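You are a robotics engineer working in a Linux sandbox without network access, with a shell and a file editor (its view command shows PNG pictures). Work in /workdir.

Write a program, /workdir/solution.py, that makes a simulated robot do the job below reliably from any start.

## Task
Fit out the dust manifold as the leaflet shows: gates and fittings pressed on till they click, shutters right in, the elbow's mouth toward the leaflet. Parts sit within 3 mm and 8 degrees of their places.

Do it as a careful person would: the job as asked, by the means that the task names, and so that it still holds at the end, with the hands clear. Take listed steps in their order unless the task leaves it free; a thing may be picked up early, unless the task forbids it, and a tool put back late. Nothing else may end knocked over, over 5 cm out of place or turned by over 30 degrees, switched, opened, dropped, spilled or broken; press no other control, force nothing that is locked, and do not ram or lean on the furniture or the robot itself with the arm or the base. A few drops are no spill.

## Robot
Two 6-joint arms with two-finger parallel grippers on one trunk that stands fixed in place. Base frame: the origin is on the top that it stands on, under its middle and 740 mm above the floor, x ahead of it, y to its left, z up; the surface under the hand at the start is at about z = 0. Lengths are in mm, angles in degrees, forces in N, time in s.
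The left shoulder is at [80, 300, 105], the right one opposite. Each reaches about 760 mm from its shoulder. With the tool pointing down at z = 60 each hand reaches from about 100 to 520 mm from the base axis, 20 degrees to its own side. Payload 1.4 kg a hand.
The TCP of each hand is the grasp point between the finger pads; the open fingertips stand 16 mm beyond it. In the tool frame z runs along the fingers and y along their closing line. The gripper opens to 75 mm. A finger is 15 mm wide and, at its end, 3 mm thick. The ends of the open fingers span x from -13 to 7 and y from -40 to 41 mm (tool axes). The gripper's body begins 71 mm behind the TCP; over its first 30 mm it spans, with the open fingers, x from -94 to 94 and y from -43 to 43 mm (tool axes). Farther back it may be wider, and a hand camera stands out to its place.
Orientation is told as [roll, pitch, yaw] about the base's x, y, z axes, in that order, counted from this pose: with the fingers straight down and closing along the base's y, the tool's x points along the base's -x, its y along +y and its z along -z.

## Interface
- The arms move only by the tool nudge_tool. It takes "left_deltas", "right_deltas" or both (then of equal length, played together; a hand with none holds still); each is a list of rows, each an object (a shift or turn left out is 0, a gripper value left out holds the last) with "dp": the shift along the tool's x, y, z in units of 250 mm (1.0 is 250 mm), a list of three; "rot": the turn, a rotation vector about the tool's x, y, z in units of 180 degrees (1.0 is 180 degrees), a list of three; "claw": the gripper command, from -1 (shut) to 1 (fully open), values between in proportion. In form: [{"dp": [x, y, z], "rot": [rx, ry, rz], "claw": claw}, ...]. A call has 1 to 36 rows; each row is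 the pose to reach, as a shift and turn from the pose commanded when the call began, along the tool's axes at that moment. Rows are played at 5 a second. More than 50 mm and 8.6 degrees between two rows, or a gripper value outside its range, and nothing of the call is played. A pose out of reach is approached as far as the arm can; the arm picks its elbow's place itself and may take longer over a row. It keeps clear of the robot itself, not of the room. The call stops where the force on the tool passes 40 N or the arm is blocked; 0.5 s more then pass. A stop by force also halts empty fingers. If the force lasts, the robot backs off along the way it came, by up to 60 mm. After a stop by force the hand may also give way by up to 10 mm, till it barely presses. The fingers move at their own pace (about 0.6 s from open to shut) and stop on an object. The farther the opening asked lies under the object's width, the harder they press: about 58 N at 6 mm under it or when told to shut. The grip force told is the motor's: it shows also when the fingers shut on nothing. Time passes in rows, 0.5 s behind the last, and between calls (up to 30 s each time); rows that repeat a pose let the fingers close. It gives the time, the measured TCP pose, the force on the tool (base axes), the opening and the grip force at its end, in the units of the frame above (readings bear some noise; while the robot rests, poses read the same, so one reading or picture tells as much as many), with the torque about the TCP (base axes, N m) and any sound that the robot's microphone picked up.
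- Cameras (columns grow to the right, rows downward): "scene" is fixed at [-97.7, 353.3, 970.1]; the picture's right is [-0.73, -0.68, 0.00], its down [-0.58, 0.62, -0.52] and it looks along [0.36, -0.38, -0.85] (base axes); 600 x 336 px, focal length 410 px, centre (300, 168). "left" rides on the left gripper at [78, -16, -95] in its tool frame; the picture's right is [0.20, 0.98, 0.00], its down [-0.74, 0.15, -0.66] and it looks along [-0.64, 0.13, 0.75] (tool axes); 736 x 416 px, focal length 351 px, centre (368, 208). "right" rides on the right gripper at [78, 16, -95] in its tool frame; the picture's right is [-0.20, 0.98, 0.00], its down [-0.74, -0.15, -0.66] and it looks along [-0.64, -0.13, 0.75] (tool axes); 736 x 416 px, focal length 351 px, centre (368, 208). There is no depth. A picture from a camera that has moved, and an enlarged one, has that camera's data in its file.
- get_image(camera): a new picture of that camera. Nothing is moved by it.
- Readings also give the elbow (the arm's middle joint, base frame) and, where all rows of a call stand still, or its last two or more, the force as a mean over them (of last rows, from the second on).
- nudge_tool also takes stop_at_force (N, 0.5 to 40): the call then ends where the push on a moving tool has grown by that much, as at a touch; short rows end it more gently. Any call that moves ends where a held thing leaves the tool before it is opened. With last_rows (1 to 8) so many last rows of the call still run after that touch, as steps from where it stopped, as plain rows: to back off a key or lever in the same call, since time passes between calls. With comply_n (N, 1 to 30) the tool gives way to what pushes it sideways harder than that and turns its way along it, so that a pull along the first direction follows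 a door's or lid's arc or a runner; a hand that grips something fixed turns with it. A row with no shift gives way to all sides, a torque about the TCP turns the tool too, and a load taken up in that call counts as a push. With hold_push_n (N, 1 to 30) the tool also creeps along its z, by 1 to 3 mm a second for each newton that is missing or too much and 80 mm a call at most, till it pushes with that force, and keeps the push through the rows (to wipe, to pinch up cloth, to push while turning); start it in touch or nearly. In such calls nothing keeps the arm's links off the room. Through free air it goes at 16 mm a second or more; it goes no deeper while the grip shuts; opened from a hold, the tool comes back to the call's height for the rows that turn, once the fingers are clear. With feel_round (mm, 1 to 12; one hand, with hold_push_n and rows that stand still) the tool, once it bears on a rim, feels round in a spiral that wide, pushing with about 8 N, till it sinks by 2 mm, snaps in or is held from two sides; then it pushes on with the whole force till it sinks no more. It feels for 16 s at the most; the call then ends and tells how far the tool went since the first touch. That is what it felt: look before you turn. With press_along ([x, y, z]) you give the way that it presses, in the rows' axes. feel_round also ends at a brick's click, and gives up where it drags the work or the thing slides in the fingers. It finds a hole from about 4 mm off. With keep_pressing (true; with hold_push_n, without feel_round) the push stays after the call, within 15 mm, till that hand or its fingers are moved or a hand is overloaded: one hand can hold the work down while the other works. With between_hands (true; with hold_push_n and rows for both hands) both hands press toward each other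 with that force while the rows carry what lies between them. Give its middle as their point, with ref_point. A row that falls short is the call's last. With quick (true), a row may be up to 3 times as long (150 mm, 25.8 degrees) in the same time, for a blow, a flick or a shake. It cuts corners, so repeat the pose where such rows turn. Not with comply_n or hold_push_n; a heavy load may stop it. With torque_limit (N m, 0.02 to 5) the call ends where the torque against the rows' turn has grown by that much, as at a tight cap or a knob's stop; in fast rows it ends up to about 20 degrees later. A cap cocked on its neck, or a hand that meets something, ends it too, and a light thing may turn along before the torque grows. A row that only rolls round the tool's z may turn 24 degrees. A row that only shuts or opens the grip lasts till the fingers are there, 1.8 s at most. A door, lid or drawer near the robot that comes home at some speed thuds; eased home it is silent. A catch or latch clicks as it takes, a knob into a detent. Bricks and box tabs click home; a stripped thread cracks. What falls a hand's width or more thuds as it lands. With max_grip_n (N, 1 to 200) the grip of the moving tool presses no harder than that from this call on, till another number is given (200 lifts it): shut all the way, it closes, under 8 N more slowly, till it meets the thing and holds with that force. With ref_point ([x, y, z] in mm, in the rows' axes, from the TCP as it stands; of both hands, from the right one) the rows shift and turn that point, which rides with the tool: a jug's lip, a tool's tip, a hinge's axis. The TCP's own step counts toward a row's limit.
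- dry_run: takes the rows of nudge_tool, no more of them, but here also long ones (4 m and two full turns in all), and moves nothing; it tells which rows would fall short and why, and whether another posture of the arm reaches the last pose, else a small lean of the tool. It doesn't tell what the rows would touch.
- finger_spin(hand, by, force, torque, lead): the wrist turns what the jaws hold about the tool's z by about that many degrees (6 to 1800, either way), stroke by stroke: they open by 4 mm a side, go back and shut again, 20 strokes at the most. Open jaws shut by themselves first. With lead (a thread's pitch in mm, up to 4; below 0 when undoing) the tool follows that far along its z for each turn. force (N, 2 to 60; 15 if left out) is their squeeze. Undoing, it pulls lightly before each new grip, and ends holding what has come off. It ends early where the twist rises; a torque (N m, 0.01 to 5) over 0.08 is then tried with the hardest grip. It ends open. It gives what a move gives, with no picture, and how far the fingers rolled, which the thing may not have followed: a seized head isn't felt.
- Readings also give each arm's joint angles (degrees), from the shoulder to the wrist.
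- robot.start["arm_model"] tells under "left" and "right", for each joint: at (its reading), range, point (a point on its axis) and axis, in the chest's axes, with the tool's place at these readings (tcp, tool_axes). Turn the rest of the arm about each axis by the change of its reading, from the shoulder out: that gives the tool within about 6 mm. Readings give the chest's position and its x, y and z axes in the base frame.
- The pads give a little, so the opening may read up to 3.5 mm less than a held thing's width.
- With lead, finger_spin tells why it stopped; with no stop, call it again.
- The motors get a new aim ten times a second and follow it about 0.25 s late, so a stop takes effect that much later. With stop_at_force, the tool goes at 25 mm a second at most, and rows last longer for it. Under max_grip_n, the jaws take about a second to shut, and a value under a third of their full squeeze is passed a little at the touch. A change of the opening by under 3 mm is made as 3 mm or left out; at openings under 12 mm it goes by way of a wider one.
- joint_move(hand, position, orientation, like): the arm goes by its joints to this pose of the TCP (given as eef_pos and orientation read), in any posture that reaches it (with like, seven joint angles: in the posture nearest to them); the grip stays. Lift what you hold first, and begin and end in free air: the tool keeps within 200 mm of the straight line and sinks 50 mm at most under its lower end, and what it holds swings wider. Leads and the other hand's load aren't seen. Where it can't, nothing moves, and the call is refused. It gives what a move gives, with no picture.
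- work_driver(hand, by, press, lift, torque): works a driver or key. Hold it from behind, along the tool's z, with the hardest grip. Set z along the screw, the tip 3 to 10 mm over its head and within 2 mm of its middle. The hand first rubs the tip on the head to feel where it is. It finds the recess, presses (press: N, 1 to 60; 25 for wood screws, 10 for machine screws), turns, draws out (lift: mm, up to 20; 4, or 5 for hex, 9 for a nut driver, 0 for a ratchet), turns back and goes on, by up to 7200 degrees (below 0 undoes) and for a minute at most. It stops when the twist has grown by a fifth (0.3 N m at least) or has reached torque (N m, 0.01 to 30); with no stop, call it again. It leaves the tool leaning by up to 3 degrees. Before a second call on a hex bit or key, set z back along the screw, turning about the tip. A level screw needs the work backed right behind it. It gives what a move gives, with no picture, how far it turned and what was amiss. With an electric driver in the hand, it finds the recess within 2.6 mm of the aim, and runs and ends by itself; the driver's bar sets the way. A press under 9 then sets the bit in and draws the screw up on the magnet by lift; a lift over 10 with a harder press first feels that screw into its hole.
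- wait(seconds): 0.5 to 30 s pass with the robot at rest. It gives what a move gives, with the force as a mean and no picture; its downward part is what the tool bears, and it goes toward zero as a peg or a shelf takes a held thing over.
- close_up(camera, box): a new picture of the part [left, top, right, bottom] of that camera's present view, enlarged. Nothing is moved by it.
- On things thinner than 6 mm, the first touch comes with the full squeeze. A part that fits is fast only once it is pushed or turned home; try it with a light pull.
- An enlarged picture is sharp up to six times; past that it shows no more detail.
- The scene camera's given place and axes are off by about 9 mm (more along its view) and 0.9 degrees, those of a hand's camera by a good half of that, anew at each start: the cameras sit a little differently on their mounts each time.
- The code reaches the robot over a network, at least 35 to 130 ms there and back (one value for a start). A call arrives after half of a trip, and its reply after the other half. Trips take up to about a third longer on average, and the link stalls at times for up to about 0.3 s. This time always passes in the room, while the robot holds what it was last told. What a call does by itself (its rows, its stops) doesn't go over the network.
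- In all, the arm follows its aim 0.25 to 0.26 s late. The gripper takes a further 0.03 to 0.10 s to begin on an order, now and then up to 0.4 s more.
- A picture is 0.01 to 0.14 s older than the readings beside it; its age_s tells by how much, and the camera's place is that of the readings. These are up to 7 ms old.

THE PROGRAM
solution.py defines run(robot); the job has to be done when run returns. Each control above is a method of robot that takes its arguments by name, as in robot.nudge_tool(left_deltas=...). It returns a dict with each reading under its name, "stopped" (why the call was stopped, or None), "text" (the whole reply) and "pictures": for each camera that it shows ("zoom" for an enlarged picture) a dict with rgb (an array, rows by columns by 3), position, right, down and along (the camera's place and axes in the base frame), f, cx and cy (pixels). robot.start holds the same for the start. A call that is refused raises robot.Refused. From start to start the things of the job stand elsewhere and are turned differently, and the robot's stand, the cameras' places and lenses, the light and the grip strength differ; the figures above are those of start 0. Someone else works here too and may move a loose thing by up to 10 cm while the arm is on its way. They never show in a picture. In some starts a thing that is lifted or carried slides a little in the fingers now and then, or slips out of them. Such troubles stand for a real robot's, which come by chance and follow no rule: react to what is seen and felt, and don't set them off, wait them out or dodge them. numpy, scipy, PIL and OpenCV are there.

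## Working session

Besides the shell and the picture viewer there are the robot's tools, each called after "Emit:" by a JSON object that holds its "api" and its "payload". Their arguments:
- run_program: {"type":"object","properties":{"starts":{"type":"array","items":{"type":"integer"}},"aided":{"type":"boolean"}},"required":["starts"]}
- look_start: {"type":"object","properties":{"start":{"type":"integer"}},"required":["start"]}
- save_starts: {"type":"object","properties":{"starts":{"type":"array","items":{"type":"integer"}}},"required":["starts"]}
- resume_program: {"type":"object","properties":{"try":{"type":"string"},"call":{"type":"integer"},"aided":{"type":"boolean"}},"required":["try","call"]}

Start 0 reads:
time_s: 0.0
left_eef_pos: [397.5, 293.4, 113.0]
left_orientation: [-0.8, 0.6, 0.2]
left_wrist_force: [0.3, -0.8, -0.1]
left_ft_torque: [0.01, 0.05, -0.04]
left_grip_width: 75.0
left_finger_force: 0.0
left_joint angles: [0.6, 25.1, 0.0, 76.7, 78.8, 89.2, 0.9]
left_elbow: [192.0, 299.0, 343.9]
right_eef_pos: [399.1, -293.1, 121.3]
right_orientation: [0.9, 0.9, -0.4]
right_wrist_force: [-0.6, 0.2, 0.3]
right_ft_torque: [-0.03, 0.02, 0.03]
right_grip_width: 75.0
right_finger_force: 0.0
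right_joint angles: [0.6, 25.9, 0.0, 73.7, 81.3, 89.1, 1.0]
right_elbow: [194.9, -299.0, 342.9]
chest position: [-0.1, 0.1, 105.0]
chest axes: [[1.0, 0.0, 0.0], [0.0, 1.0, 0.0], [0.0, 0.0, 1.0]]
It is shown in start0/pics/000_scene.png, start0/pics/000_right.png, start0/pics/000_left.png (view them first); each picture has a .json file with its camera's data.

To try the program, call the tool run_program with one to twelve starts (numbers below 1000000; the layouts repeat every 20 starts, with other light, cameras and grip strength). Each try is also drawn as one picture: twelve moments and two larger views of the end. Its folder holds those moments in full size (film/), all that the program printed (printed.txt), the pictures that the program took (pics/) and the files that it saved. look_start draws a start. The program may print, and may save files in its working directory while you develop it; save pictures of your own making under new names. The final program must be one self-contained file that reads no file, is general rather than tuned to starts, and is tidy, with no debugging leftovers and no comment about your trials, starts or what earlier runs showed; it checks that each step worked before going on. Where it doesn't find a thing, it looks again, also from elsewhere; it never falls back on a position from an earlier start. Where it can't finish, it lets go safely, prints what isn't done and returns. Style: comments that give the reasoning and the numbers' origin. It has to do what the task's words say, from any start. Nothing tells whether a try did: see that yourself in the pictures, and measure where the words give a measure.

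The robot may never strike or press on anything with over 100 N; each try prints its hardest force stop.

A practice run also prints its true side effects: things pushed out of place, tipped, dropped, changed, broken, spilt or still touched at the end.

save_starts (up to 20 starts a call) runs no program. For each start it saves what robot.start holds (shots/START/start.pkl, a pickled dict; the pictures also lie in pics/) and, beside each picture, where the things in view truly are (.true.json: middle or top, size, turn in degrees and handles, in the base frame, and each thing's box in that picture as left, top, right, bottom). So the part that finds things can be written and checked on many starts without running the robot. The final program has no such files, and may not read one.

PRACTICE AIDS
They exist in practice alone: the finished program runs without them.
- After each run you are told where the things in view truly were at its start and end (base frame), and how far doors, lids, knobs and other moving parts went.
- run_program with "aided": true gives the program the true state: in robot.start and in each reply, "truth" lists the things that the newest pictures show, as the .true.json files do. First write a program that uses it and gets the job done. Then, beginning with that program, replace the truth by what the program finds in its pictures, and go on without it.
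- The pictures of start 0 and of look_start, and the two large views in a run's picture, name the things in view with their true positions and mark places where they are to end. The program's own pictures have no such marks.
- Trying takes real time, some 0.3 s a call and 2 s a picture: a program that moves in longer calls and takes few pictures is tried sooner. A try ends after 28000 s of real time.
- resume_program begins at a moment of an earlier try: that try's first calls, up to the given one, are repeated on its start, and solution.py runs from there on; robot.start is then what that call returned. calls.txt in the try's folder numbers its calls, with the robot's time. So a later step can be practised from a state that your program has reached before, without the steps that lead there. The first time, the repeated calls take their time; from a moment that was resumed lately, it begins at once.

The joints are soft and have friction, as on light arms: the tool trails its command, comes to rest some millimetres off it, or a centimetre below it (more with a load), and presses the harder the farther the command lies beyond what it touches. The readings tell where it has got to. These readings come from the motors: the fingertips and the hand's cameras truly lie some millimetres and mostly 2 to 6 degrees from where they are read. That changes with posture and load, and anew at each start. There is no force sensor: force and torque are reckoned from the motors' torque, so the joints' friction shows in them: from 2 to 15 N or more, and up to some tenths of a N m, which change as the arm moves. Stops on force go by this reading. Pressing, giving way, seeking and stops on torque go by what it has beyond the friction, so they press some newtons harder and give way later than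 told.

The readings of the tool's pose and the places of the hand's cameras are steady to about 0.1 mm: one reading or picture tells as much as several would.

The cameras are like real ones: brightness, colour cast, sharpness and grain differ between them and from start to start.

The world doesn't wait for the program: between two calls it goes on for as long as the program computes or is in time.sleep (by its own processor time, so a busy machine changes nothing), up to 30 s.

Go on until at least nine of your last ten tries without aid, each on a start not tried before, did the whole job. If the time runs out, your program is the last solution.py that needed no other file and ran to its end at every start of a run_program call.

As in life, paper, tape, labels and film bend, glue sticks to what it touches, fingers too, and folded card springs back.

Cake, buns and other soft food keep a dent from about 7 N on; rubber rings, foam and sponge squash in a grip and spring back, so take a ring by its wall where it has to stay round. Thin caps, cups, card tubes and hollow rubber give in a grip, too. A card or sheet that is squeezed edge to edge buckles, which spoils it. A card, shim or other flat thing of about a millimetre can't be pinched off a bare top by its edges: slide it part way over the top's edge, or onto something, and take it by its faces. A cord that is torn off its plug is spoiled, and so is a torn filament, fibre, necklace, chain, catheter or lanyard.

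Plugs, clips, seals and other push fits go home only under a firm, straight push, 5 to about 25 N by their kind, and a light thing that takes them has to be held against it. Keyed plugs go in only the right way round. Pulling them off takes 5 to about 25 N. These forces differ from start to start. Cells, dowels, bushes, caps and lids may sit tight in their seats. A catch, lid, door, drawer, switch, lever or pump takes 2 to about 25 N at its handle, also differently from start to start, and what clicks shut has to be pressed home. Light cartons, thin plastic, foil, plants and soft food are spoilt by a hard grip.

```bash
cd /workdir; ls -laR . | head -50; for f in start0/pics/*.json; do echo $f; cat $f; echo; done; nproc; free -g; python3 -c "import cv2, scipy, numpy; print(cv2.__version__, scipy.__version__, numpy.__version__)"; pip list 2>/dev/null | head -80
```

```text
.:
total 16
drwxr-xr-x  4 agent agent 4096 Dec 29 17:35 .
drwxr-xr-x 22 root  root  4096 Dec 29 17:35 ..
drwxr-xr-x  2 agent agent 4096 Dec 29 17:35 pics
drwxr-xr-x  3 agent agent 4096 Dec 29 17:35 start0

./pics:
total 8
drwxr-xr-x 2 agent agent 4096 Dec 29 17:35 .
drwxr-xr-x 4 agent agent 4096 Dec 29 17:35 ..

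./start0:
total 12
drwxr-xr-x 3 agent agent 4096 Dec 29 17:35 .
drwxr-xr-x 4 agent agent 4096 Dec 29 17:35 ..
drwxr-xr-x 2 agent agent 4096 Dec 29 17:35 pics

./start0/pics:
total 1052
drwxr-xr-x 2 agent agent   4096 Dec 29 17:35 .
drwxr-xr-x 3 agent agent   4096 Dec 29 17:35 ..
-rw-r--r-- 1 agent agent    196 Jan  1  1970 000_left.json
-rw-r--r-- 1 agent agent 362008 Jan  1  1970 000_left.png
-rw-r--r-- 1 agent agent    196 Jan  1  1970 000_right.json
-rw-r--r-- 1 agent agent 354328 Jan  1  1970 000_right.png
-rw-r--r-- 1 agent agent    195 Jan  1  1970 000_scene.json
-rw-r--r-- 1 agent agent 333838 Jan  1  1970 000_scene.png
start0/pics/000_left.json
{"position": [320.9, 278.3, 209.1], "right": [-0.2064, 0.9784, -0.0107], "down": [0.7439, 0.1641, 0.6478], "along": [0.6356, 0.1258, -0.7617], "f": 351.1, "cx": 368.0, "cy": 208.0, "age_s": 0.031}
start0/pics/000_right.json
{"position": [323.1, -278.4, 217.9], "right": [0.2111, 0.9773, 0.0125], "down": [0.7469, -0.1695, 0.643], "along": [0.6306, -0.1264, -0.7658], "f": 351.1, "cx": 368.0, "cy": 208.0, "age_s": 0.026}
start0/pics/000_scene.json
{"position": [-97.7, 353.3, 970.1], "right": [-0.7286, -0.6849, 0.0], "down": [-0.5831, 0.6204, -0.5246], "along": [0.3593, -0.3822, -0.8514], "f": 409.8, "cx": 300.0, "cy": 168.0, "age_s": 0.07}
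2
               total        used        free      shared  buff/cache   available
Mem:               3           0           3           0           0           3
Swap:              0           0           0
4.12.0 1.16.1 2.3.5
```

View /workdir/start0/pics/000_scene.png

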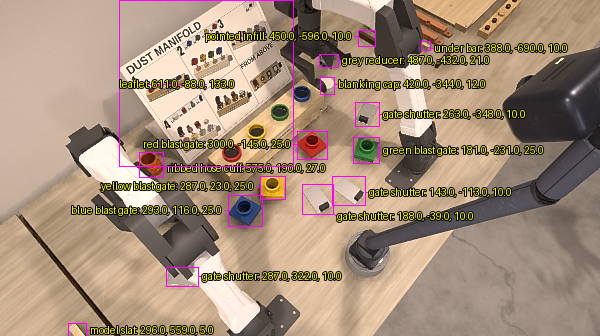

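View /workdir/start0/pics/000_right.png

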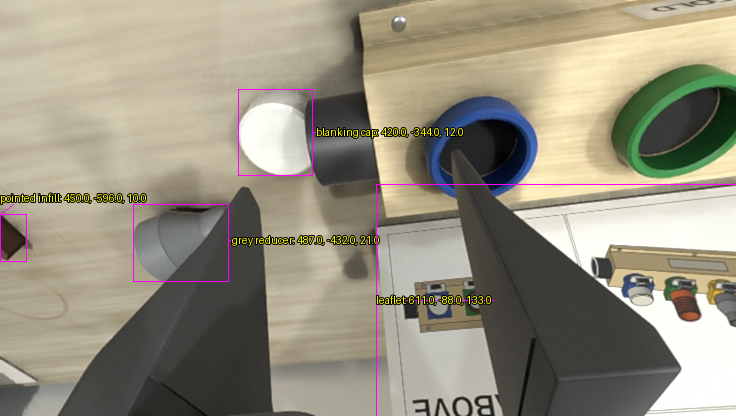

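View /workdir/start0/pics/000_left.png

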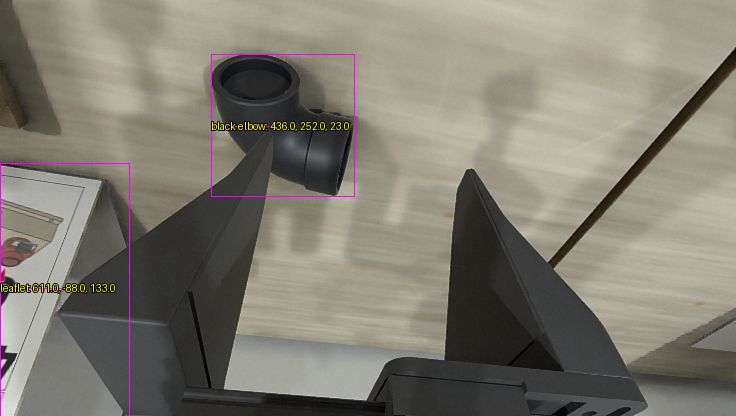

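Emit:
{"api": "save_starts", "payload": {"starts": [0,1,2,3,4,5,6,7,8,9,10,11,12,13,14,15,16,17,18,19]}}

```text
shots/0: start.pkl, pics/000_scene.true.json, pics/000_right.true.json, pics/000_left.true.json
shots/1: start.pkl, pics/000_scene.true.json, pics/000_right.true.json, pics/000_left.true.json
shots/2: start.pkl, pics/000_scene.true.json, pics/000_right.true.json, pics/000_left.true.json
shots/3: start.pkl, pics/000_scene.true.json, pics/000_right.true.json, pics/000_left.true.json
shots/4: start.pkl, pics/000_scene.true.json, pics/000_right.true.json, pics/000_left.true.json
shots/5: start.pkl, pics/000_scene.true.json, pics/000_right.true.json, pics/000_left.true.json
shots/6: start.pkl, pics/000_scene.true.json, pics/000_right.true.json, pics/000_left.true.json
shots/7: start.pkl, pics/000_scene.true.json, pics/000_right.true.json, pics/000_left.true.json
shots/8: start.pkl, pics/000_scene.true.json, pics/000_right.true.json, pics/000_left.true.json
shots/9: start.pkl, pics/000_scene.true.json, pics/000_right.true.json, pics/000_left.true.json
shots/10: start.pkl, pics/000_scene.true.json, pics/000_right.true.json, pics/000_left.true.json
shots/11: start.pkl, pics/000_scene.true.json, pics/000_right.true.json, pics/000_left.true.json
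shots/12: start.pkl, pics/000_scene.true.json, pics/000_right.true.json, pics/000_left.true.json
shots/13: start.pkl, pics/000_scene.true.json, pics/000_right.true.json, pics/000_left.true.json
shots/14: start.pkl, pics/000_scene.true.json, pics/000_right.true.json, pics/000_left.true.json
shots/15: start.pkl, pics/000_scene.true.json, pics/000_right.true.json, pics/000_left.true.json
shots/16: start.pkl, pics/000_scene.true.json, pics/000_right.true.json, pics/000_left.true.json
shots/17: start.pkl, pics/000_scene.true.json, pics/000_right.true.json, pics/000_left.true.json
shots/18: start.pkl, pics/000_scene.true.json, pics/000_right.true.json, pics/000_left.true.json
shots/19: start.pkl, pics/000_scene.true.json, pics/000_right.true.json, pics/000_left.true.json
```

Emit:
{"api": "look_start", "payload": {"start": 1}}

```text
time_s: 0.0
left_eef_pos: [396.8, 293.2, 113.1]
left_orientation: [-0.7, 0.7, 0.3]
left_wrist_force: [0.0, -0.7, -0.2]
left_ft_torque: [0.0, -0.01, -0.03]
left_grip_width: 75.0
left_finger_force: 0.1
left_joint angles: [0.6, 25.0, 0.0, 76.7, 78.9, 89.3, 1.0]
left_elbow: [192.1, 298.0, 344.0]
right_eef_pos: [397.7, -293.3, 121.4]
right_orientation: [0.9, 1.2, -0.5]
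right_wrist_force: [0.1, -0.5, 0.0]
right_ft_torque: [-0.03, 0.01, 0.0]
right_grip_width: 75.0
right_finger_force: 0.0
right_joint angles: [0.6, 25.9, 0.0, 73.7, 81.5, 89.1, 1.0]
right_elbow: [194.9, -299.0, 342.9]
chest position: [0.0, 0.0, 104.9]
chest axes: [[1.0, 0.0, 0.0], [0.0, 1.0, 0.0], [0.0, 0.0, 1.0]]
pictures: runs/002_start1/pics/000_scene.png, runs/002_start1/pics/000_right.png, runs/002_start1/pics/000_left.png
```

```bash
cd /workdir; ls shots/0 shots/0/pics; cat shots/0/pics/000_scene.true.json; echo; cat shots/0/pics/000_left.true.json; echo; python3 -c "
import pickle
d=pickle.load(open('shots/0/start.pkl','rb'))
for k,v in d.items():
    if k=='pictures':
        for c,p in v.items(): print(c,{a:(b.shape if hasattr(b,'shape') and b.ndim>1 else b) for a,b in p.items()})
    else: print(k,':',v)
"
```

```text
shots/0:
pics
start.pkl

shots/0/pics:
000_left.json
000_left.png
000_left.true.json
000_right.json
000_right.png
000_right.true.json
000_scene.json
000_scene.png
000_scene.true.json
{"time_s": 0.0, "things": [{"name": "gate shutter", "centre": [188.0, -39.0, 10.0], "size": [46.0, 76.0, 20.0], "yaw": -106.0, "tilt": 0, "foot_top_z": [0.0, 20.0], "box": [302, 184, 333, 214]}, {"name": "gate shutter", "centre": [143.0, -113.0, 10.0], "size": [46.0, 76.0, 20.0], "yaw": -89.0, "tilt": 0, "foot_top_z": [0.0, 20.0], "box": [332, 176, 365, 205]}, {"name": "gate shutter", "centre": [287.0, 322.0, 10.0], "size": [46.0, 76.0, 20.0], "yaw": -50.0, "tilt": 0, "foot_top_z": [0.0, 20.0], "box": [166, 267, 198, 286]}, {"name": "gate shutter", "centre": [263.0, -348.0, 10.0], "size": [46.0, 76.0, 20.0], "yaw": -163.0, "tilt": 0, "foot_top_z": [0.0, 20.0], "box": [355, 102, 379, 126]}, {"name": "red blast gate", "centre": [300.0, -145.0, 25.0], "size": [56.0, 60.0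, 49.0], "yaw": 83.0, "tilt": 0, "foot_top_z": [0.0, 49.0], "box": [297, 131, 327, 159]}, {"name": "black elbow", "centre": [436.0, 252.0, 23.0], "size": [49.0, 68.0, 74.0], "yaw": -33.0, "tilt": 99, "foot_top_z": [-14.0, 59.0]}, {"name": "yellow blast gate", "centre": [287.0, 23.0, 25.0], "size": [56.0, 60.0, 49.0], "yaw": 131.0, "tilt": 0, "foot_top_z": [0.0, 49.0], "box": [260, 176, 285, 199]}, {"name": "grey reducer", "centre": [487.0, -432.0, 21.0], "size": [49.0, 49.0, 62.0], "yaw": 97.0, "tilt": 104, "foot_top_z": [-10.0, 52.0], "box": [319, 54, 338, 67]}, {"name": "green blast gate", "centre": [181.0, -231.0, 25.0], "size": [56.0, 60.0, 49.0], "yaw": -157.0, "tilt": 0, "foot_top_z": [0.0, 49.0], "box": [353, 137, 379, 163]}, {"name": "ribbed hose cuff", "centre": [575.0, 190.0, 27.0], "size": [49.0, 49.0, 54.0], "yaw": -176.0, "tilt": 0, "foot_top_z": [0.0, 54.0], "box": [139, 152, 163, 177]}, {"name": "blue blast gate", "centre": [293.0, 116.0, 25.0], "size": [56.0, 60.0, 49.0], "yaw": -78.0, "tilt": 0, "foot_top_z": [0.0, 49.0], "box": [228, 195, 262, 226]}, {"name": "blanking cap", "centre": [420.0, -344.0, 12.0], "size": [49.0, 49.0, 24.0], "yaw": -159.0, "tilt": 0, "foot_top_z": [0.0, 24.0], "box": [320, 77, 334, 94]}, {"name": "leaflet", "centre": [611.0, -88.0, 133.0], "size": [420.0, 193.0, 265.0], "yaw": -90.0, "tilt": 0, "foot_top_z": [0.0, 265.0], "box": [119, 0, 293, 166]}, {"name": "model slat", "centre": [296.0, 559.0, 5.0], "size": [171.0, 16.0, 10.0], "yaw": 0.0, "tilt": 0, "foot_top_z": [0.0, 10.0], "box": [68, 323, 86, 336]}, {"name": "pointed infill", "centre": [450.0, -596.0, 10.0], "size": [80.0, 12.0, 20.0], "yaw": 0.0, "tilt": 0, "foot_top_z": [0.0, 20.0], "box": [358, 30, 375, 46]}, {"name": "under bar", "centre": [388.0, -690.0, 10.0], "size":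 [225.0, 12.0, 20.0], "yaw": 0.0, "tilt": 0, "foot_top_z": [0.0, 20.0], "box": [421, 41, 430, 50]}]}
{"time_s": 0.0, "things": [{"name": "gate shutter", "centre": [188.0, -39.0, 10.0], "size": [46.0, 76.0, 20.0], "yaw": -106.0, "tilt": 0, "foot_top_z": [0.0, 20.0]}, {"name": "gate shutter", "centre": [143.0, -113.0, 10.0], "size": [46.0, 76.0, 20.0], "yaw": -89.0, "tilt": 0, "foot_top_z": [0.0, 20.0]}, {"name": "gate shutter", "centre": [287.0, 322.0, 10.0], "size": [46.0, 76.0, 20.0], "yaw": -50.0, "tilt": 0, "foot_top_z": [0.0, 20.0]}, {"name": "gate shutter", "centre": [263.0, -348.0, 10.0], "size": [46.0, 76.0, 20.0], "yaw": -163.0, "tilt": 0, "foot_top_z": [0.0, 20.0]}, {"name": "red blast gate", "centre": [300.0, -145.0, 25.0], "size": [56.0, 60.0, 49.0], "yaw": 83.0, "tilt": 0, "foot_top_z": [0.0, 49.0]}, {"name": "black elbow", "centre": [436.0, 252.0, 23.0], "size": [49.0, 68.0, 74.0], "yaw": -33.0, "tilt": 99, "foot_top_z": [-14.0, 59.0], "box": [211, 54, 354, 196]}, {"name": "yellow blast gate", "centre": [287.0, 23.0, 25.0], "size": [56.0, 60.0, 49.0], "yaw": 131.0, "tilt": 0, "foot_top_z": [0.0, 49.0]}, {"name": "grey reducer", "centre": [487.0, -432.0, 21.0], "size": [49.0, 49.0, 62.0], "yaw": 97.0, "tilt": 104, "foot_top_z": [-10.0, 52.0]}, {"name": "green blast gate", "centre": [181.0, -231.0, 25.0], "size": [56.0, 60.0, 49.0], "yaw": -157.0, "tilt": 0, "foot_top_z": [0.0, 49.0]}, {"name": "ribbed hose cuff", "centre": [575.0, 190.0, 27.0], "size": [49.0, 49.0, 54.0], "yaw": -176.0, "tilt": 0, "foot_top_z": [0.0, 54.0]}, {"name": "blue blast gate", "centre": [293.0, 116.0, 25.0], "size": [56.0, 60.0, 49.0], "yaw": -78.0, "tilt": 0, "foot_top_z": [0.0, 49.0]}, {"name": "blanking cap", "centre": [420.0, -344.0, 12.0], "size": [49.0, 49.0, 24.0], "yaw": -159.0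, "tilt": 0, "foot_top_z": [0.0, 24.0]}, {"name": "leaflet", "centre": [611.0, -88.0, 133.0], "size": [420.0, 193.0, 265.0], "yaw": -90.0, "tilt": 0, "foot_top_z": [0.0, 265.0], "box": [0, 163, 129, 416]}, {"name": "model slat", "centre": [296.0, 559.0, 5.0], "size": [171.0, 16.0, 10.0], "yaw": 0.0, "tilt": 0, "foot_top_z": [0.0, 10.0]}, {"name": "pointed infill", "centre": [450.0, -596.0, 10.0], "size": [80.0, 12.0, 20.0], "yaw": 0.0, "tilt": 0, "foot_top_z": [0.0, 20.0]}, {"name": "under bar", "centre": [388.0, -690.0, 10.0], "size": [225.0, 12.0, 20.0], "yaw": 0.0, "tilt": 0, "foot_top_z": [0.0, 20.0]}]}
stopped : None
text : time_s: 0.0
left_eef_pos: [397.5, 293.4, 113.0]
left_orientation: [-0.8, 0.6, 0.2]
left_wrist_force: [0.3, -0.8, -0.1]
left_ft_torque: [0.01, 0.05, -0.04]
left_grip_width: 75.0
left_finger_force: 0.0
left_joint angles: [0.6, 25.1, 0.0, 76.7, 78.8, 89.2, 0.9]
left_elbow: [192.0, 299.0, 343.9]
right_eef_pos: [399.1, -293.1, 121.3]
right_orientation: [0.9, 0.9, -0.4]
right_wrist_force: [-0.6, 0.2, 0.3]
right_ft_torque: [-0.03, 0.02, 0.03]
right_grip_width: 75.0
right_finger_force: 0.0
right_joint angles: [0.6, 25.9, 0.0, 73.7, 81.3, 89.1, 1.0]
right_elbow: [194.9, -299.0, 342.9]
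chest position: [-0.1, 0.1, 105.0]
chest axes: [[1.0, 0.0, 0.0], [0.0, 1.0, 0.0], [0.0, 0.0, 1.0]]
time_s : 0.0
left_eef_pos : [397.5, 293.4, 113.0]
left_orientation : [-0.8, 0.6, 0.2]
left_wrist_force : [0.3, -0.8, -0.1]
left_ft_torque : [0.01, 0.05, -0.04]
left_grip_width : 75.0
left_finger_force : 0.0
left_joint angles : [0.6, 25.1, 0.0, 76.7, 78.8, 89.2, 0.9]
left_elbow : [192.0, 299.0, 343.9]
right_eef_pos : [399.1, -293.1, 121.3]
right_orientation : [0.9, 0.9, -0.4]
right_wrist_force : [-0.6, 0.2, 0.3]
right_ft_torque : [-0.03, 0.02, 0.03]
right_grip_width : 75.0
right_finger_force : 0.0
right_joint angles : [0.6, 25.9, 0.0, 73.7, 81.3, 89.1, 1.0]
right_elbow : [194.9, -299.0, 342.9]
chest position : [-0.1, 0.1, 105.0]
chest axes : [[1.0, 0.0, 0.0], [0.0, 1.0, 0.0], [0.0, 0.0, 1.0]]
scene {'position': array([-97.7, 353.3, 970.1]), 'right': array([-0.7286, -0.6849,  0.    ]), 'down': array([-0.5831,  0.6204, -0.5246]), 'along': array([ 0.3593, -0.3822, -0.8514]), 'f': 409.8, 'cx': 300.0, 'cy': 168.0, 'age_s': 0.07, 'rgb': (336, 600, 3)}
right {'position': array([ 323.1, -278.4,  217.9]), 'right': array([0.2111, 0.9773, 0.0125]), 'down': array([ 0.7469, -0.1695,  0.643 ]), 'along': array([ 0.6306, -0.1264, -0.7658]), 'f': 351.1, 'cx': 368.0, 'cy': 208.0, 'age_s': 0.026, 'rgb': (416, 736, 3)}
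left {'position': array([320.9, 278.3, 209.1]), 'right': array([-0.2064,  0.9784, -0.0107]), 'down': array([0.7439, 0.1641, 0.6478]), 'along': array([ 0.6356,  0.1258, -0.7617]), 'f': 351.1, 'cx': 368.0, 'cy': 208.0, 'age_s': 0.031, 'rgb': (416, 736, 3)}
arm_model : {'left': {'at': [0.61, 25.06, 0.0, 76.73, 78.76, 89.22, 0.86], 'range': [[-148.0, 173.0], [-88.0, 118.0], [0.0, 0.0], [2.0, 175.0], [-88.0, 88.0], [2.0, 178.0], [-118.0, 118.0]], 'point': [[60.0, 300.0, -40.9], [80.0, 299.8, 0.0], [80.0, 299.8, 0.0], [191.8, 298.6, 239.2], [443.9, 295.9, 247.9], [482.7, 295.5, 173.5], [442.9, 295.4, 138.6]], 'axis': [[0.0, 0.0, -1.0], [0.0107, 0.9999, 0.0], [0.0, 0.0, 0.0], [0.0107, 0.9999, 0.0], [0.0107, 0.9999, 0.0], [0.9999, -0.0107, -0.0095], [0.0096, 0.0135, 0.9999]], 'slides': [False, False, False, False, False, False, False], 'tcp': [397.6, 293.5, 8.0], 'tool_axes': [[-0.9999, -0.0043, 0.0097], [-0.0045, 0.9999, -0.0134], [-0.0096, -0.0135, -0.9999]]}, 'right': {'at': [0.59, 25.89, 0.0, 73.72, 81.27, 89.11, 1.02], 'range': [[-148.0, 173.0], [-88.0, 118.0], [0.0, 0.0], [2.0, 175.0], [-88.0, 88.0], [2.0, 178.0], [-118.0, 118.0]], 'point': [[60.0, -300.0, -40.9], [80.0, -299.8, 0.0], [80.0, -299.8, 0.0], [195.2, -298.6, 237.5], [446.8, -296.0, 255.8], [485.2, -295.6, 181.2], [445.1, -295.5, 146.5]], 'axis': [[0.0, 0.0, 1.0], [-0.0104, 0.9999, 0.0], [0.0, 0.0, 0.0], [-0.0104, 0.9999, 0.0], [-0.0104, 0.9999, 0.0], [-0.9998, -0.0103, 0.0153], [-0.0154, 0.0154, -0.9998]], 'slides': [False, False, False, False, False, False, False], 'tcp': [399.1, -293.1, 16.2], 'tool_axes': [[-0.9999, 0.0075, 0.0156], [0.0077, 0.9999, 0.0153], [-0.0154, 0.0154, -0.9998]]}}
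```

```bash
cd /workdir; mkdir -p tmp; python3 -c "
from PIL import Image
for g in range(5):
    W=Image.new('RGB',(1800,1008))
    for i in range(4):
        im=Image.open(f'shots/{g*4+i}/pics/000_scene.png').resize((900,504),Image.LANCZOS)
        W.paste(im,((i%2)*900,(i//2)*504))
    W.save(f'tmp/sc{g}.png')
"
```

```text
(no output)
```

View /workdir/tmp/sc0.png

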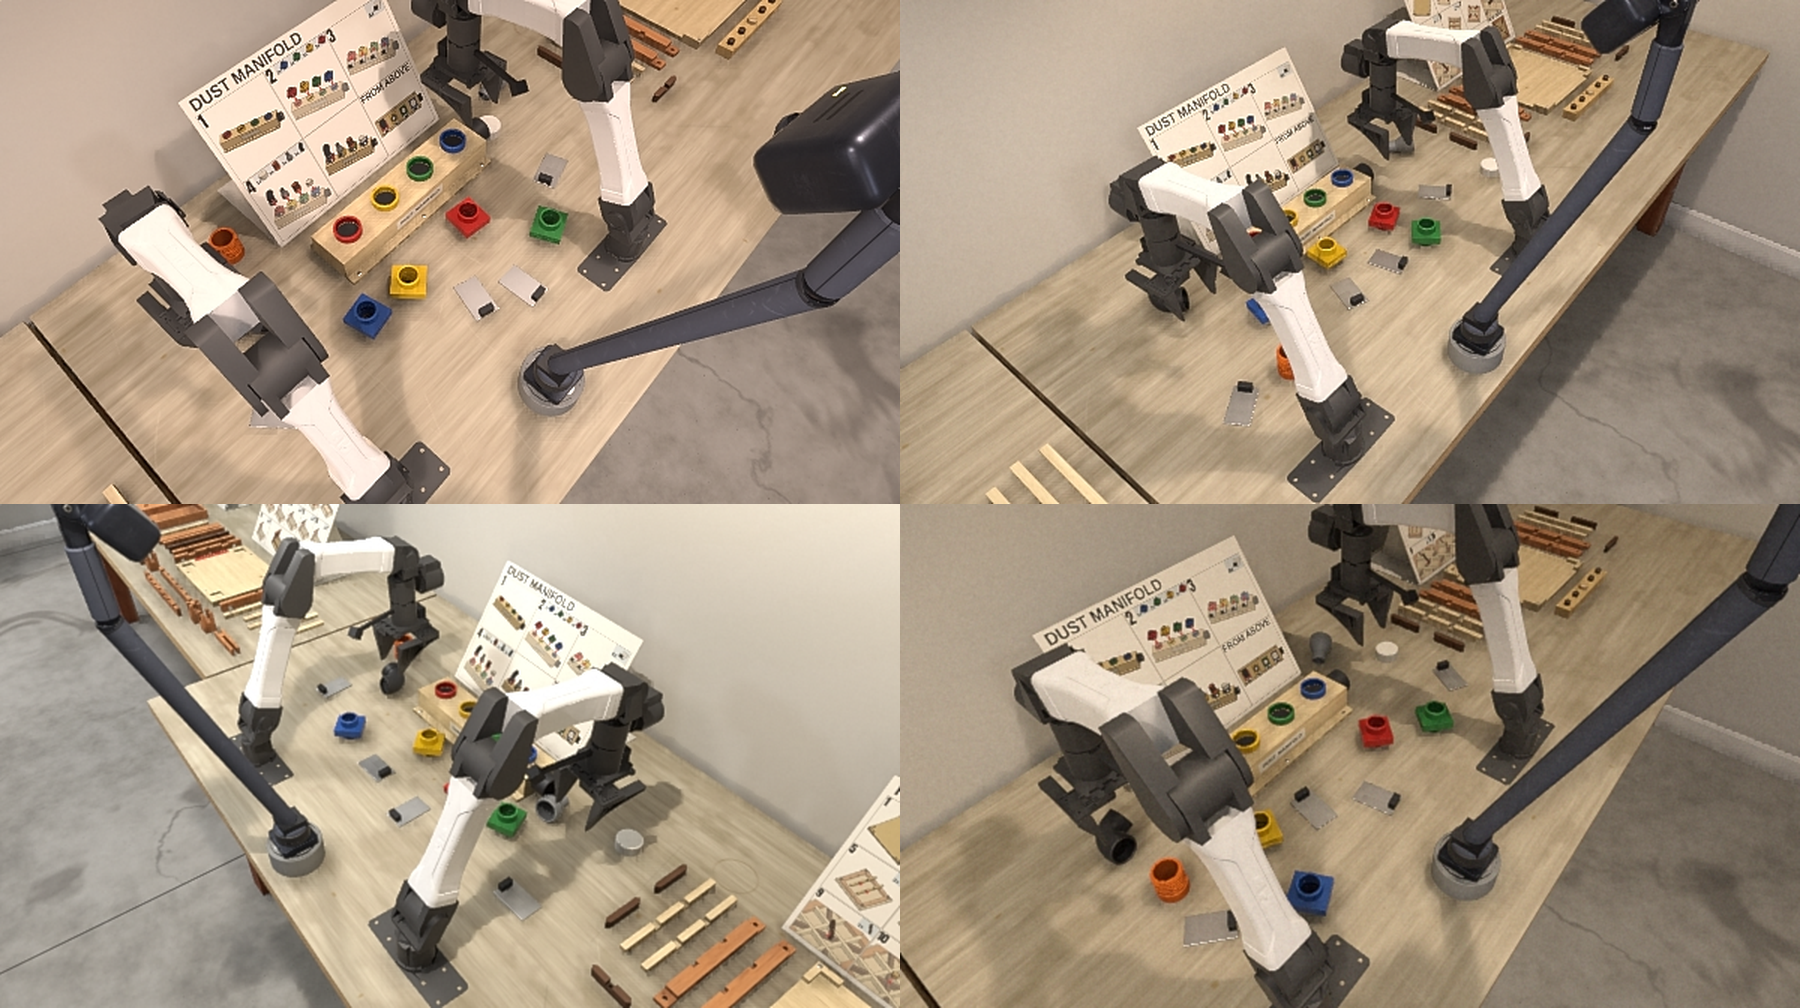

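```bash
cd /workdir; python3 -c "
import json,collections
T=collections.defaultdict(list)
for s in range(20):
    d={}
    for c in ['scene','left','right']:
        for t in json.load(open(f'shots/{s}/pics/000_{c}.true.json'))['things']:
            d[(t['name'],tuple(t['centre']))]=t
    for t in d.values(): T[t['name']].append((s,t['centre'],t['yaw'],t['tilt'],t['size']))
for n,l in T.items():
    print(n,len(l),l[0][4])
    if len(l)>=15 and n not in('model slat','pointed infill','under bar'):
        print('   ',' | '.join(f'{s}:{int(c[0])},{int(c[1])},{int(c[2])} y{int(y)} t{t}' for s,c,y,t,_ in l))
"
for s in $(seq 0 19); do cat shots/$s/pics/000_scene.json; echo; done
```

```text
gate shutter 79 [46.0, 76.0, 20.0]
    0:188,-39,10 y-106 t0 | 0:143,-113,10 y-89 t0 | 0:287,322,10 y-50 t0 | 0:263,-348,10 y-163 t0 | 1:271,31,10 y-110 t0 | 1:265,-89,10 y-77 t0 | 1:244,349,10 y33 t0 | 1:323,-339,10 y-58 t0 | 2:242,118,10 y2 t0 | 2:226,-28,10 y-87 t0 | 2:311,427,10 y-84 t0 | 2:260,-316,10 y-178 t0 | 3:262,51,10 y79 t0 | 3:192,-36,10 y-81 t0 | 3:238,305,10 y-42 t0 | 3:266,-397,10 y62 t0 | 4:260,61,10 y-73 t0 | 4:188,-59,10 y-101 t0 | 4:164,224,10 y10 t0 | 4:161,-239,10 y-101 t0 | 5:178,68,10 y-89 t0 | 5:168,-83,10 y-79 t0 | 5:257,385,10 y-95 t0 | 5:6,-153,10 y-143 t0 | 6:327,78,10 y-96 t0 | 6:213,-21,10 y178 t0 | 6:311,442,10 y25 t0 | 6:274,-219,10 y-152 t0 | 7:348,-28,10 y-62 t0 | 7:271,-195,10 y18 t0 | 7:218,307,10 y60 t0 | 7:303,-312,10 y-89 t0 | 8:205,-62,10 y-81 t0 | 8:165,-158,10 y80 t0 | 8:126,201,10 y-179 t0 | 8:320,-381,10 y-133 t0 | 9:256,-73,10 y-89 t0 | 9:252,-138,10 y-88 t0 | 9:291,239,10 y154 t0 | 9:349,-445,10 y-121 t0 | 10:237,38,10 y-75 t0 | 10:343,-4,10 y-107 t0 | 10:231,289,10 y-11 t0 | 10:146,-204,10 y-63 t0 | 11:277,72,10 y-89 t0 | 11:319,3,10 y-89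 t0 | 11:280,399,10 y-132 t0 | 11:224,-312,10 y-151 t0 | 12:161,-152,10 y-108 t0 | 12:300,-170,10 y-93 t0 | 12:280,281,10 y23 t0 | 12:157,-490,10 y88 t0 | 13:323,-64,10 y-123 t0 | 13:280,-142,10 y-90 t0 | 13:226,195,10 y-60 t0 | 13:237,-390,10 y-55 t0 | 14:310,-59,10 y-58 t0 | 14:267,-145,10 y-80 t0 | 14:197,227,10 y14 t0 | 14:198,-424,10 y-72 t0 | 15:250,147,10 y-124 t0 | 15:313,-18,10 y-78 t0 | 15:312,476,10 y-118 t0 | 15:239,-214,10 y-46 t0 | 16:254,-187,10 y-96 t0 | 16:250,-340,10 y-80 t0 | 16:146,18,10 y95 t0 | 16:267,-640,10 y154 t0 | 17:276,-70,10 y-90 t0 | 17:206,-226,10 y-131 t0 | 17:304,186,10 y160 t0 | 17:175,-451,10 y155 t0 | 18:337,83,10 y-103 t0 | 18:222,-39,10 y-173 t0 | 18:284,369,10 y-50 t0 | 18:221,-220,10 y123 t0 | 19:199,112,10 y93 t0 | 19:261,-8,10 y-122 t0 | 19:252,344,10 y-163 t0
red blast gate 18 [56.0, 60.0, 49.0]
    0:300,-145,25 y83 t0 | 1:345,-177,25 y-157 t0 | 3:279,-148,25 y48 t0 | 4:319,-25,25 y175 t0 | 5:281,-65,25 y127 t0 | 6:325,-18,25 y153 t0 | 7:392,-138,25 y-17 t0 | 8:312,-258,25 y-160 t0 | 9:386,-185,25 y126 t0 | 10:334,-121,25 y-151 t0 | 11:371,-119,25 y65 t0 | 12:335,-292,25 y82 t0 | 13:268,-216,25 y-82 t0 | 14:292,-234,25 y-117 t0 | 16:378,-280,25 y168 t0 | 17:321,-240,25 y82 t0 | 18:346,-65,25 y-62 t0 | 19:375,2,25 y137 t0
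black elbow 20 [49.0, 68.0, 74.0]
    0:436,252,23 y-33 t99 | 1:522,278,23 y101 t99 | 2:428,340,23 y-41 t99 | 3:465,301,23 y60 t99 | 4:391,367,23 y27 t99 | 5:567,355,23 y100 t99 | 6:585,467,23 y-129 t99 | 7:523,284,23 y153 t99 | 8:436,211,23 y-109 t99 | 9:524,261,23 y78 t99 | 10:449,268,23 y-86 t99 | 11:464,477,23 y43 t99 | 12:564,111,23 y9 t99 | 13:560,176,23 y165 t99 | 14:488,309,23 y65 t99 | 15:497,391,23 y146 t99 | 16:511,126,23 y-64 t99 | 17:447,176,23 y57 t99 | 18:639,335,23 y-132 t99 | 19:450,325,23 y138 t99
yellow blast gate 20 [56.0, 60.0, 49.0]
    0:287,23,25 y131 t0 | 1:366,-13,25 y-94 t0 | 2:363,97,25 y45 t0 | 3:290,148,25 y-117 t0 | 4:277,199,25 y124 t0 | 5:275,95,25 y72 t0 | 6:337,238,25 y-101 t0 | 7:370,91,25 y97 t0 | 8:232,25,25 y-107 t0 | 9:267,22,25 y17 t0 | 10:300,127,25 y-72 t0 | 11:297,198,25 y-85 t0 | 12:337,-43,25 y-167 t0 | 13:343,40,25 y-92 t0 | 14:326,30,25 y174 t0 | 15:383,84,25 y-65 t0 | 16:388,-116,25 y101 t0 | 17:384,-67,25 y-149 t0 | 18:337,172,25 y-123 t0 | 19:342,149,25 y8 t0
grey reducer 19 [49.0, 49.0, 62.0]
    0:487,-432,21 y97 t104 | 1:484,-423,21 y38 t104 | 2:452,-198,21 y11 t104 | 3:531,-282,21 y125 t104 | 4:318,-321,21 y-166 t104 | 5:498,-214,21 y36 t104 | 6:499,-384,21 y-177 t104 | 7:574,-320,21 y-137 t104 | 8:166,-269,21 y39 t104 | 9:584,-507,21 y-76 t104 | 10:215,-300,21 y106 t104 | 11:425,-357,21 y46 t104 | 12:295,-424,21 y122 t104 | 14:303,-416,21 y-87 t104 | 15:504,-295,21 y141 t104 | 16:635,-623,21 y-70 t104 | 17:306,-566,21 y-117 t104 | 18:504,-263,21 y-113 t104 | 19:566,-284,21 y3 t104
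green blast gate 20 [56.0, 60.0, 49.0]
    0:181,-231,25 y-157 t0 | 1:245,-192,25 y126 t0 | 2:353,-173,25 y113 t0 | 3:215,-250,25 y139 t0 | 4:298,-143,25 y-110 t0 | 5:228,-167,25 y177 t0 | 6:439,-208,25 y-63 t0 | 7:407,-331,25 y-26 t0 | 8:446,-387,25 y-62 t0 | 9:435,-357,25 y-90 t0 | 10:362,-215,25 y-8 t0 | 11:527,-227,25 y-3 t0 | 12:437,-410,25 y-87 t0 | 13:376,-329,25 y62 t0 | 14:405,-394,25 y-107 t0 | 15:379,-242,25 y-137 t0 | 16:270,-490,25 y-69 t0 | 17:321,-372,25 y-160 t0 | 18:346,-186,25 y20 t0 | 19:476,-266,25 y179 t0
ribbed hose cuff 20 [49.0, 49.0, 54.0]
    0:575,190,27 y-176 t0 | 1:231,238,27 y-167 t0 | 2:522,438,27 y92 t0 | 3:330,297,27 y-117 t0 | 4:282,310,27 y62 t0 | 5:129,140,27 y171 t0 | 6:188,198,27 y-54 t0 | 7:354,255,27 y-64 t0 | 8:330,283,27 y65 t0 | 9:380,260,27 y-32 t0 | 10:236,386,27 y166 t0 | 11:317,285,27 y138 t0 | 12:155,62,27 y-36 t0 | 13:436,257,27 y-164 t0 | 14:477,202,27 y-160 t0 | 15:248,235,27 y120 t0 | 16:132,141,27 y61 t0 | 17:145,-38,27 y19 t0 | 18:220,93,27 y166 t0 | 19:494,436,27 y145 t0
blue blast gate 20 [56.0, 60.0, 49.0]
    0:293,116,25 y-78 t0 | 1:357,170,25 y168 t0 | 2:255,249,25 y-132 t0 | 3:154,183,25 y117 t0 | 4:404,260,25 y156 t0 | 5:274,242,25 y-170 t0 | 6:449,322,25 y-42 t0 | 7:206,108,25 y-54 t0 | 8:336,98,25 y45 t0 | 9:330,123,25 y-54 t0 | 10:336,266,25 y142 t0 | 11:474,313,25 y-123 t0 | 12:375,97,25 y-90 t0 | 13:323,125,25 y-76 t0 | 14:355,146,25 y-39 t0 | 15:339,294,25 y-78 t0 | 16:227,-106,25 y-69 t0 | 17:330,58,25 y65 t0 | 18:447,358,25 y-80 t0 | 19:239,195,25 y-66 t0
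blanking cap 20 [49.0, 49.0, 24.0]
    0:420,-344,12 y-159 t0 | 1:267,-489,12 y-75 t0 | 2:503,-345,12 y126 t0 | 3:417,-376,12 y44 t0 | 4:411,-395,12 y-84 t0 | 5:277,-423,12 y111 t0 | 6:550,-250,12 y-4 t0 | 7:443,-444,12 y38 t0 | 8:245,-488,12 y-50 t0 | 9:326,-310,12 y-72 t0 | 10:454,-275,12 y11 t0 | 11:271,-131,12 y-12 t0 | 12:560,-495,12 y-167 t0 | 13:578,-455,12 y-109 t0 | 14:580,-397,12 y-120 t0 | 15:196,-10,12 y-73 t0 | 16:55,-459,12 y32 t0 | 17:465,-439,12 y-180 t0 | 18:187,-137,12 y174 t0 | 19:324,-323,12 y-92 t0
leaflet 11 [420.0, 193.0, 265.0]
model slat 15 [171.0, 16.0, 10.0]
pointed infill 31 [80.0, 12.0, 20.0]
under bar 24 [225.0, 12.0, 20.0]
halved infill 2 [80.0, 12.0, 20.0]
frame stile 1 [246.0, 24.0, 20.0]
{"position": [-97.7, 353.3, 970.1], "right": [-0.7286, -0.6849, 0.0], "down": [-0.5831, 0.6204, -0.5246], "along": [0.3593, -0.3822, -0.8514], "f": 409.8, "cx": 300.0, "cy": 168.0, "age_s": 0.07}
{"position": [-338.4, 737.1, 988.4], "right": [-0.7699, -0.6381, 0.0], "down": [-0.4341, 0.5237, -0.733], "along": [0.4677, -0.5643, -0.6803], "f": 461.6, "cx": 300.0, "cy": 168.0, "age_s": 0.035}
{"position": [-275.7, -846.0, 988.5], "right": [0.8072, -0.5903, 0.0], "down": [-0.3836, -0.5245, -0.7601], "along": [0.4487, 0.6136, -0.6498], "f": 461.6, "cx": 300.0, "cy": 168.0, "age_s": 0.126}
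{"position": [-156.8, 473.4, 767.2], "right": [-0.7813, -0.6242, 0.0], "down": [-0.4573, 0.5724, -0.6807], "along": [0.4249, -0.5318, -0.7326], "f": 376.3, "cx": 300.0, "cy": 168.0, "age_s": 0.118}
{"position": [-125.2, -394.7, 1392.3], "right": [0.7114, -0.7028, 0.0], "down": [-0.6566, -0.6647, -0.3564], "along": [0.2505, 0.2535, -0.9343], "f": 461.6, "cx": 300.0, "cy": 168.0, "age_s": 0.103}
{"position": [-444.1, -764.3, 1131.5], "right": [0.754, -0.6568, 0.0], "down": [-0.4722, -0.5421, -0.6951], "along": [0.4566, 0.5241, -0.7189], "f": 461.6, "cx": 300.0, "cy": 168.0, "age_s": 0.088}
{"position": [-75.9, -640.8, 1281.4], "right": [0.8691, -0.4947, 0.0], "down": [-0.4116, -0.7232, -0.5546], "along": [0.2743, 0.482, -0.8321], "f": 461.6, "cx": 300.0, "cy": 168.0, "age_s": 0.091}
{"position": [-122.8, 470.4, 780.6], "right": [-0.8119, -0.5838, 0.0], "down": [-0.4361, 0.6064, -0.665], "along": [0.3882, -0.5399, -0.7469], "f": 341.1, "cx": 300.0, "cy": 168.0, "age_s": 0.09}
{"position": [-219.9, 695.6, 1037.6], "right": [-0.841, -0.5411, 0.0], "down": [-0.3877, 0.6027, -0.6975], "along": [0.3774, -0.5866, -0.7166], "f": 461.6, "cx": 300.0, "cy": 168.0, "age_s": 0.104}
{"position": [-547.0, 768.7, 1423.0], "right": [-0.6753, -0.7375, 0.0], "down": [-0.5409, 0.4953, -0.6797], "along": [0.5013, -0.4591, -0.7335], "f": 461.6, "cx": 300.0, "cy": 168.0, "age_s": 0.085}
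{"position": [-120.7, 143.0, 1019.7], "right": [-0.2491, -0.9685, 0.0], "down": [-0.8868, 0.2281, -0.402], "along": [0.3893, -0.1001, -0.9156], "f": 369.0, "cx": 300.0, "cy": 168.0, "age_s": 0.022}
{"position": [-598.2, 1113.9, 1236.2], "right": [-0.7759, -0.6309, 0.0], "down": [-0.3994, 0.4912, -0.774], "along": [0.4883, -0.6006, -0.6332], "f": 461.6, "cx": 300.0, "cy": 168.0, "age_s": 0.097}
{"position": [-297.2, 477.8, 1284.6], "right": [-0.7927, -0.6096, 0.0], "down": [-0.5078, 0.6603, -0.5533], "along": [0.3373, -0.4386, -0.833], "f": 461.6, "cx": 300.0, "cy": 168.0, "age_s": 0.078}
{"position": [-340.3, 619.2, 1048.6], "right": [-0.7739, -0.6333, 0.0], "down": [-0.4449, 0.5437, -0.7116], "along": [0.4506, -0.5508, -0.7026], "f": 461.6, "cx": 300.0, "cy": 168.0, "age_s": 0.074}
{"position": [-150.5, 447.8, 915.9], "right": [-0.8031, -0.5958, 0.0], "down": [-0.4454, 0.6003, -0.6642], "along": [0.3958, -0.5335, -0.7475], "f": 461.6, "cx": 300.0, "cy": 168.0, "age_s": 0.121}
{"position": [-270.8, -972.2, 1436.7], "right": [0.8612, -0.5082, 0.0], "down": [-0.3831, -0.6493, -0.657], "along": [0.3339, 0.5659, -0.7539], "f": 461.6, "cx": 300.0, "cy": 168.0, "age_s": 0.034}
{"position": [-598.5, -1134.2, 1484.5], "right": [0.7162, -0.6979, 0.0], "down": [-0.5223, -0.536, -0.6633], "along": [0.4629, 0.475, -0.7484], "f": 461.6, "cx": 300.0, "cy": 168.0, "age_s": 0.086}
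{"position": [-291.1, 776.3, 892.1], "right": [-0.8347, -0.5507, 0.0], "down": [-0.3216, 0.4875, -0.8117], "along": [0.447, -0.6776, -0.584], "f": 461.6, "cx": 300.0, "cy": 168.0, "age_s": 0.112}
{"position": [-17.0, -372.6, 898.8], "right": [0.8234, -0.5675, 0.0], "down": [-0.4872, -0.7069, -0.5127], "along": [0.2909, 0.4221, -0.8586], "f": 394.1, "cx": 300.0, "cy": 168.0, "age_s": 0.035}
{"position": [-183.0, -571.9, 752.8], "right": [0.7575, -0.6528, 0.0], "down": [-0.4138, -0.4801, -0.7735], "along": [0.5049, 0.5859, -0.6338], "f": 451.0, "cx": 300.0, "cy": 168.0, "age_s": 0.102}
```

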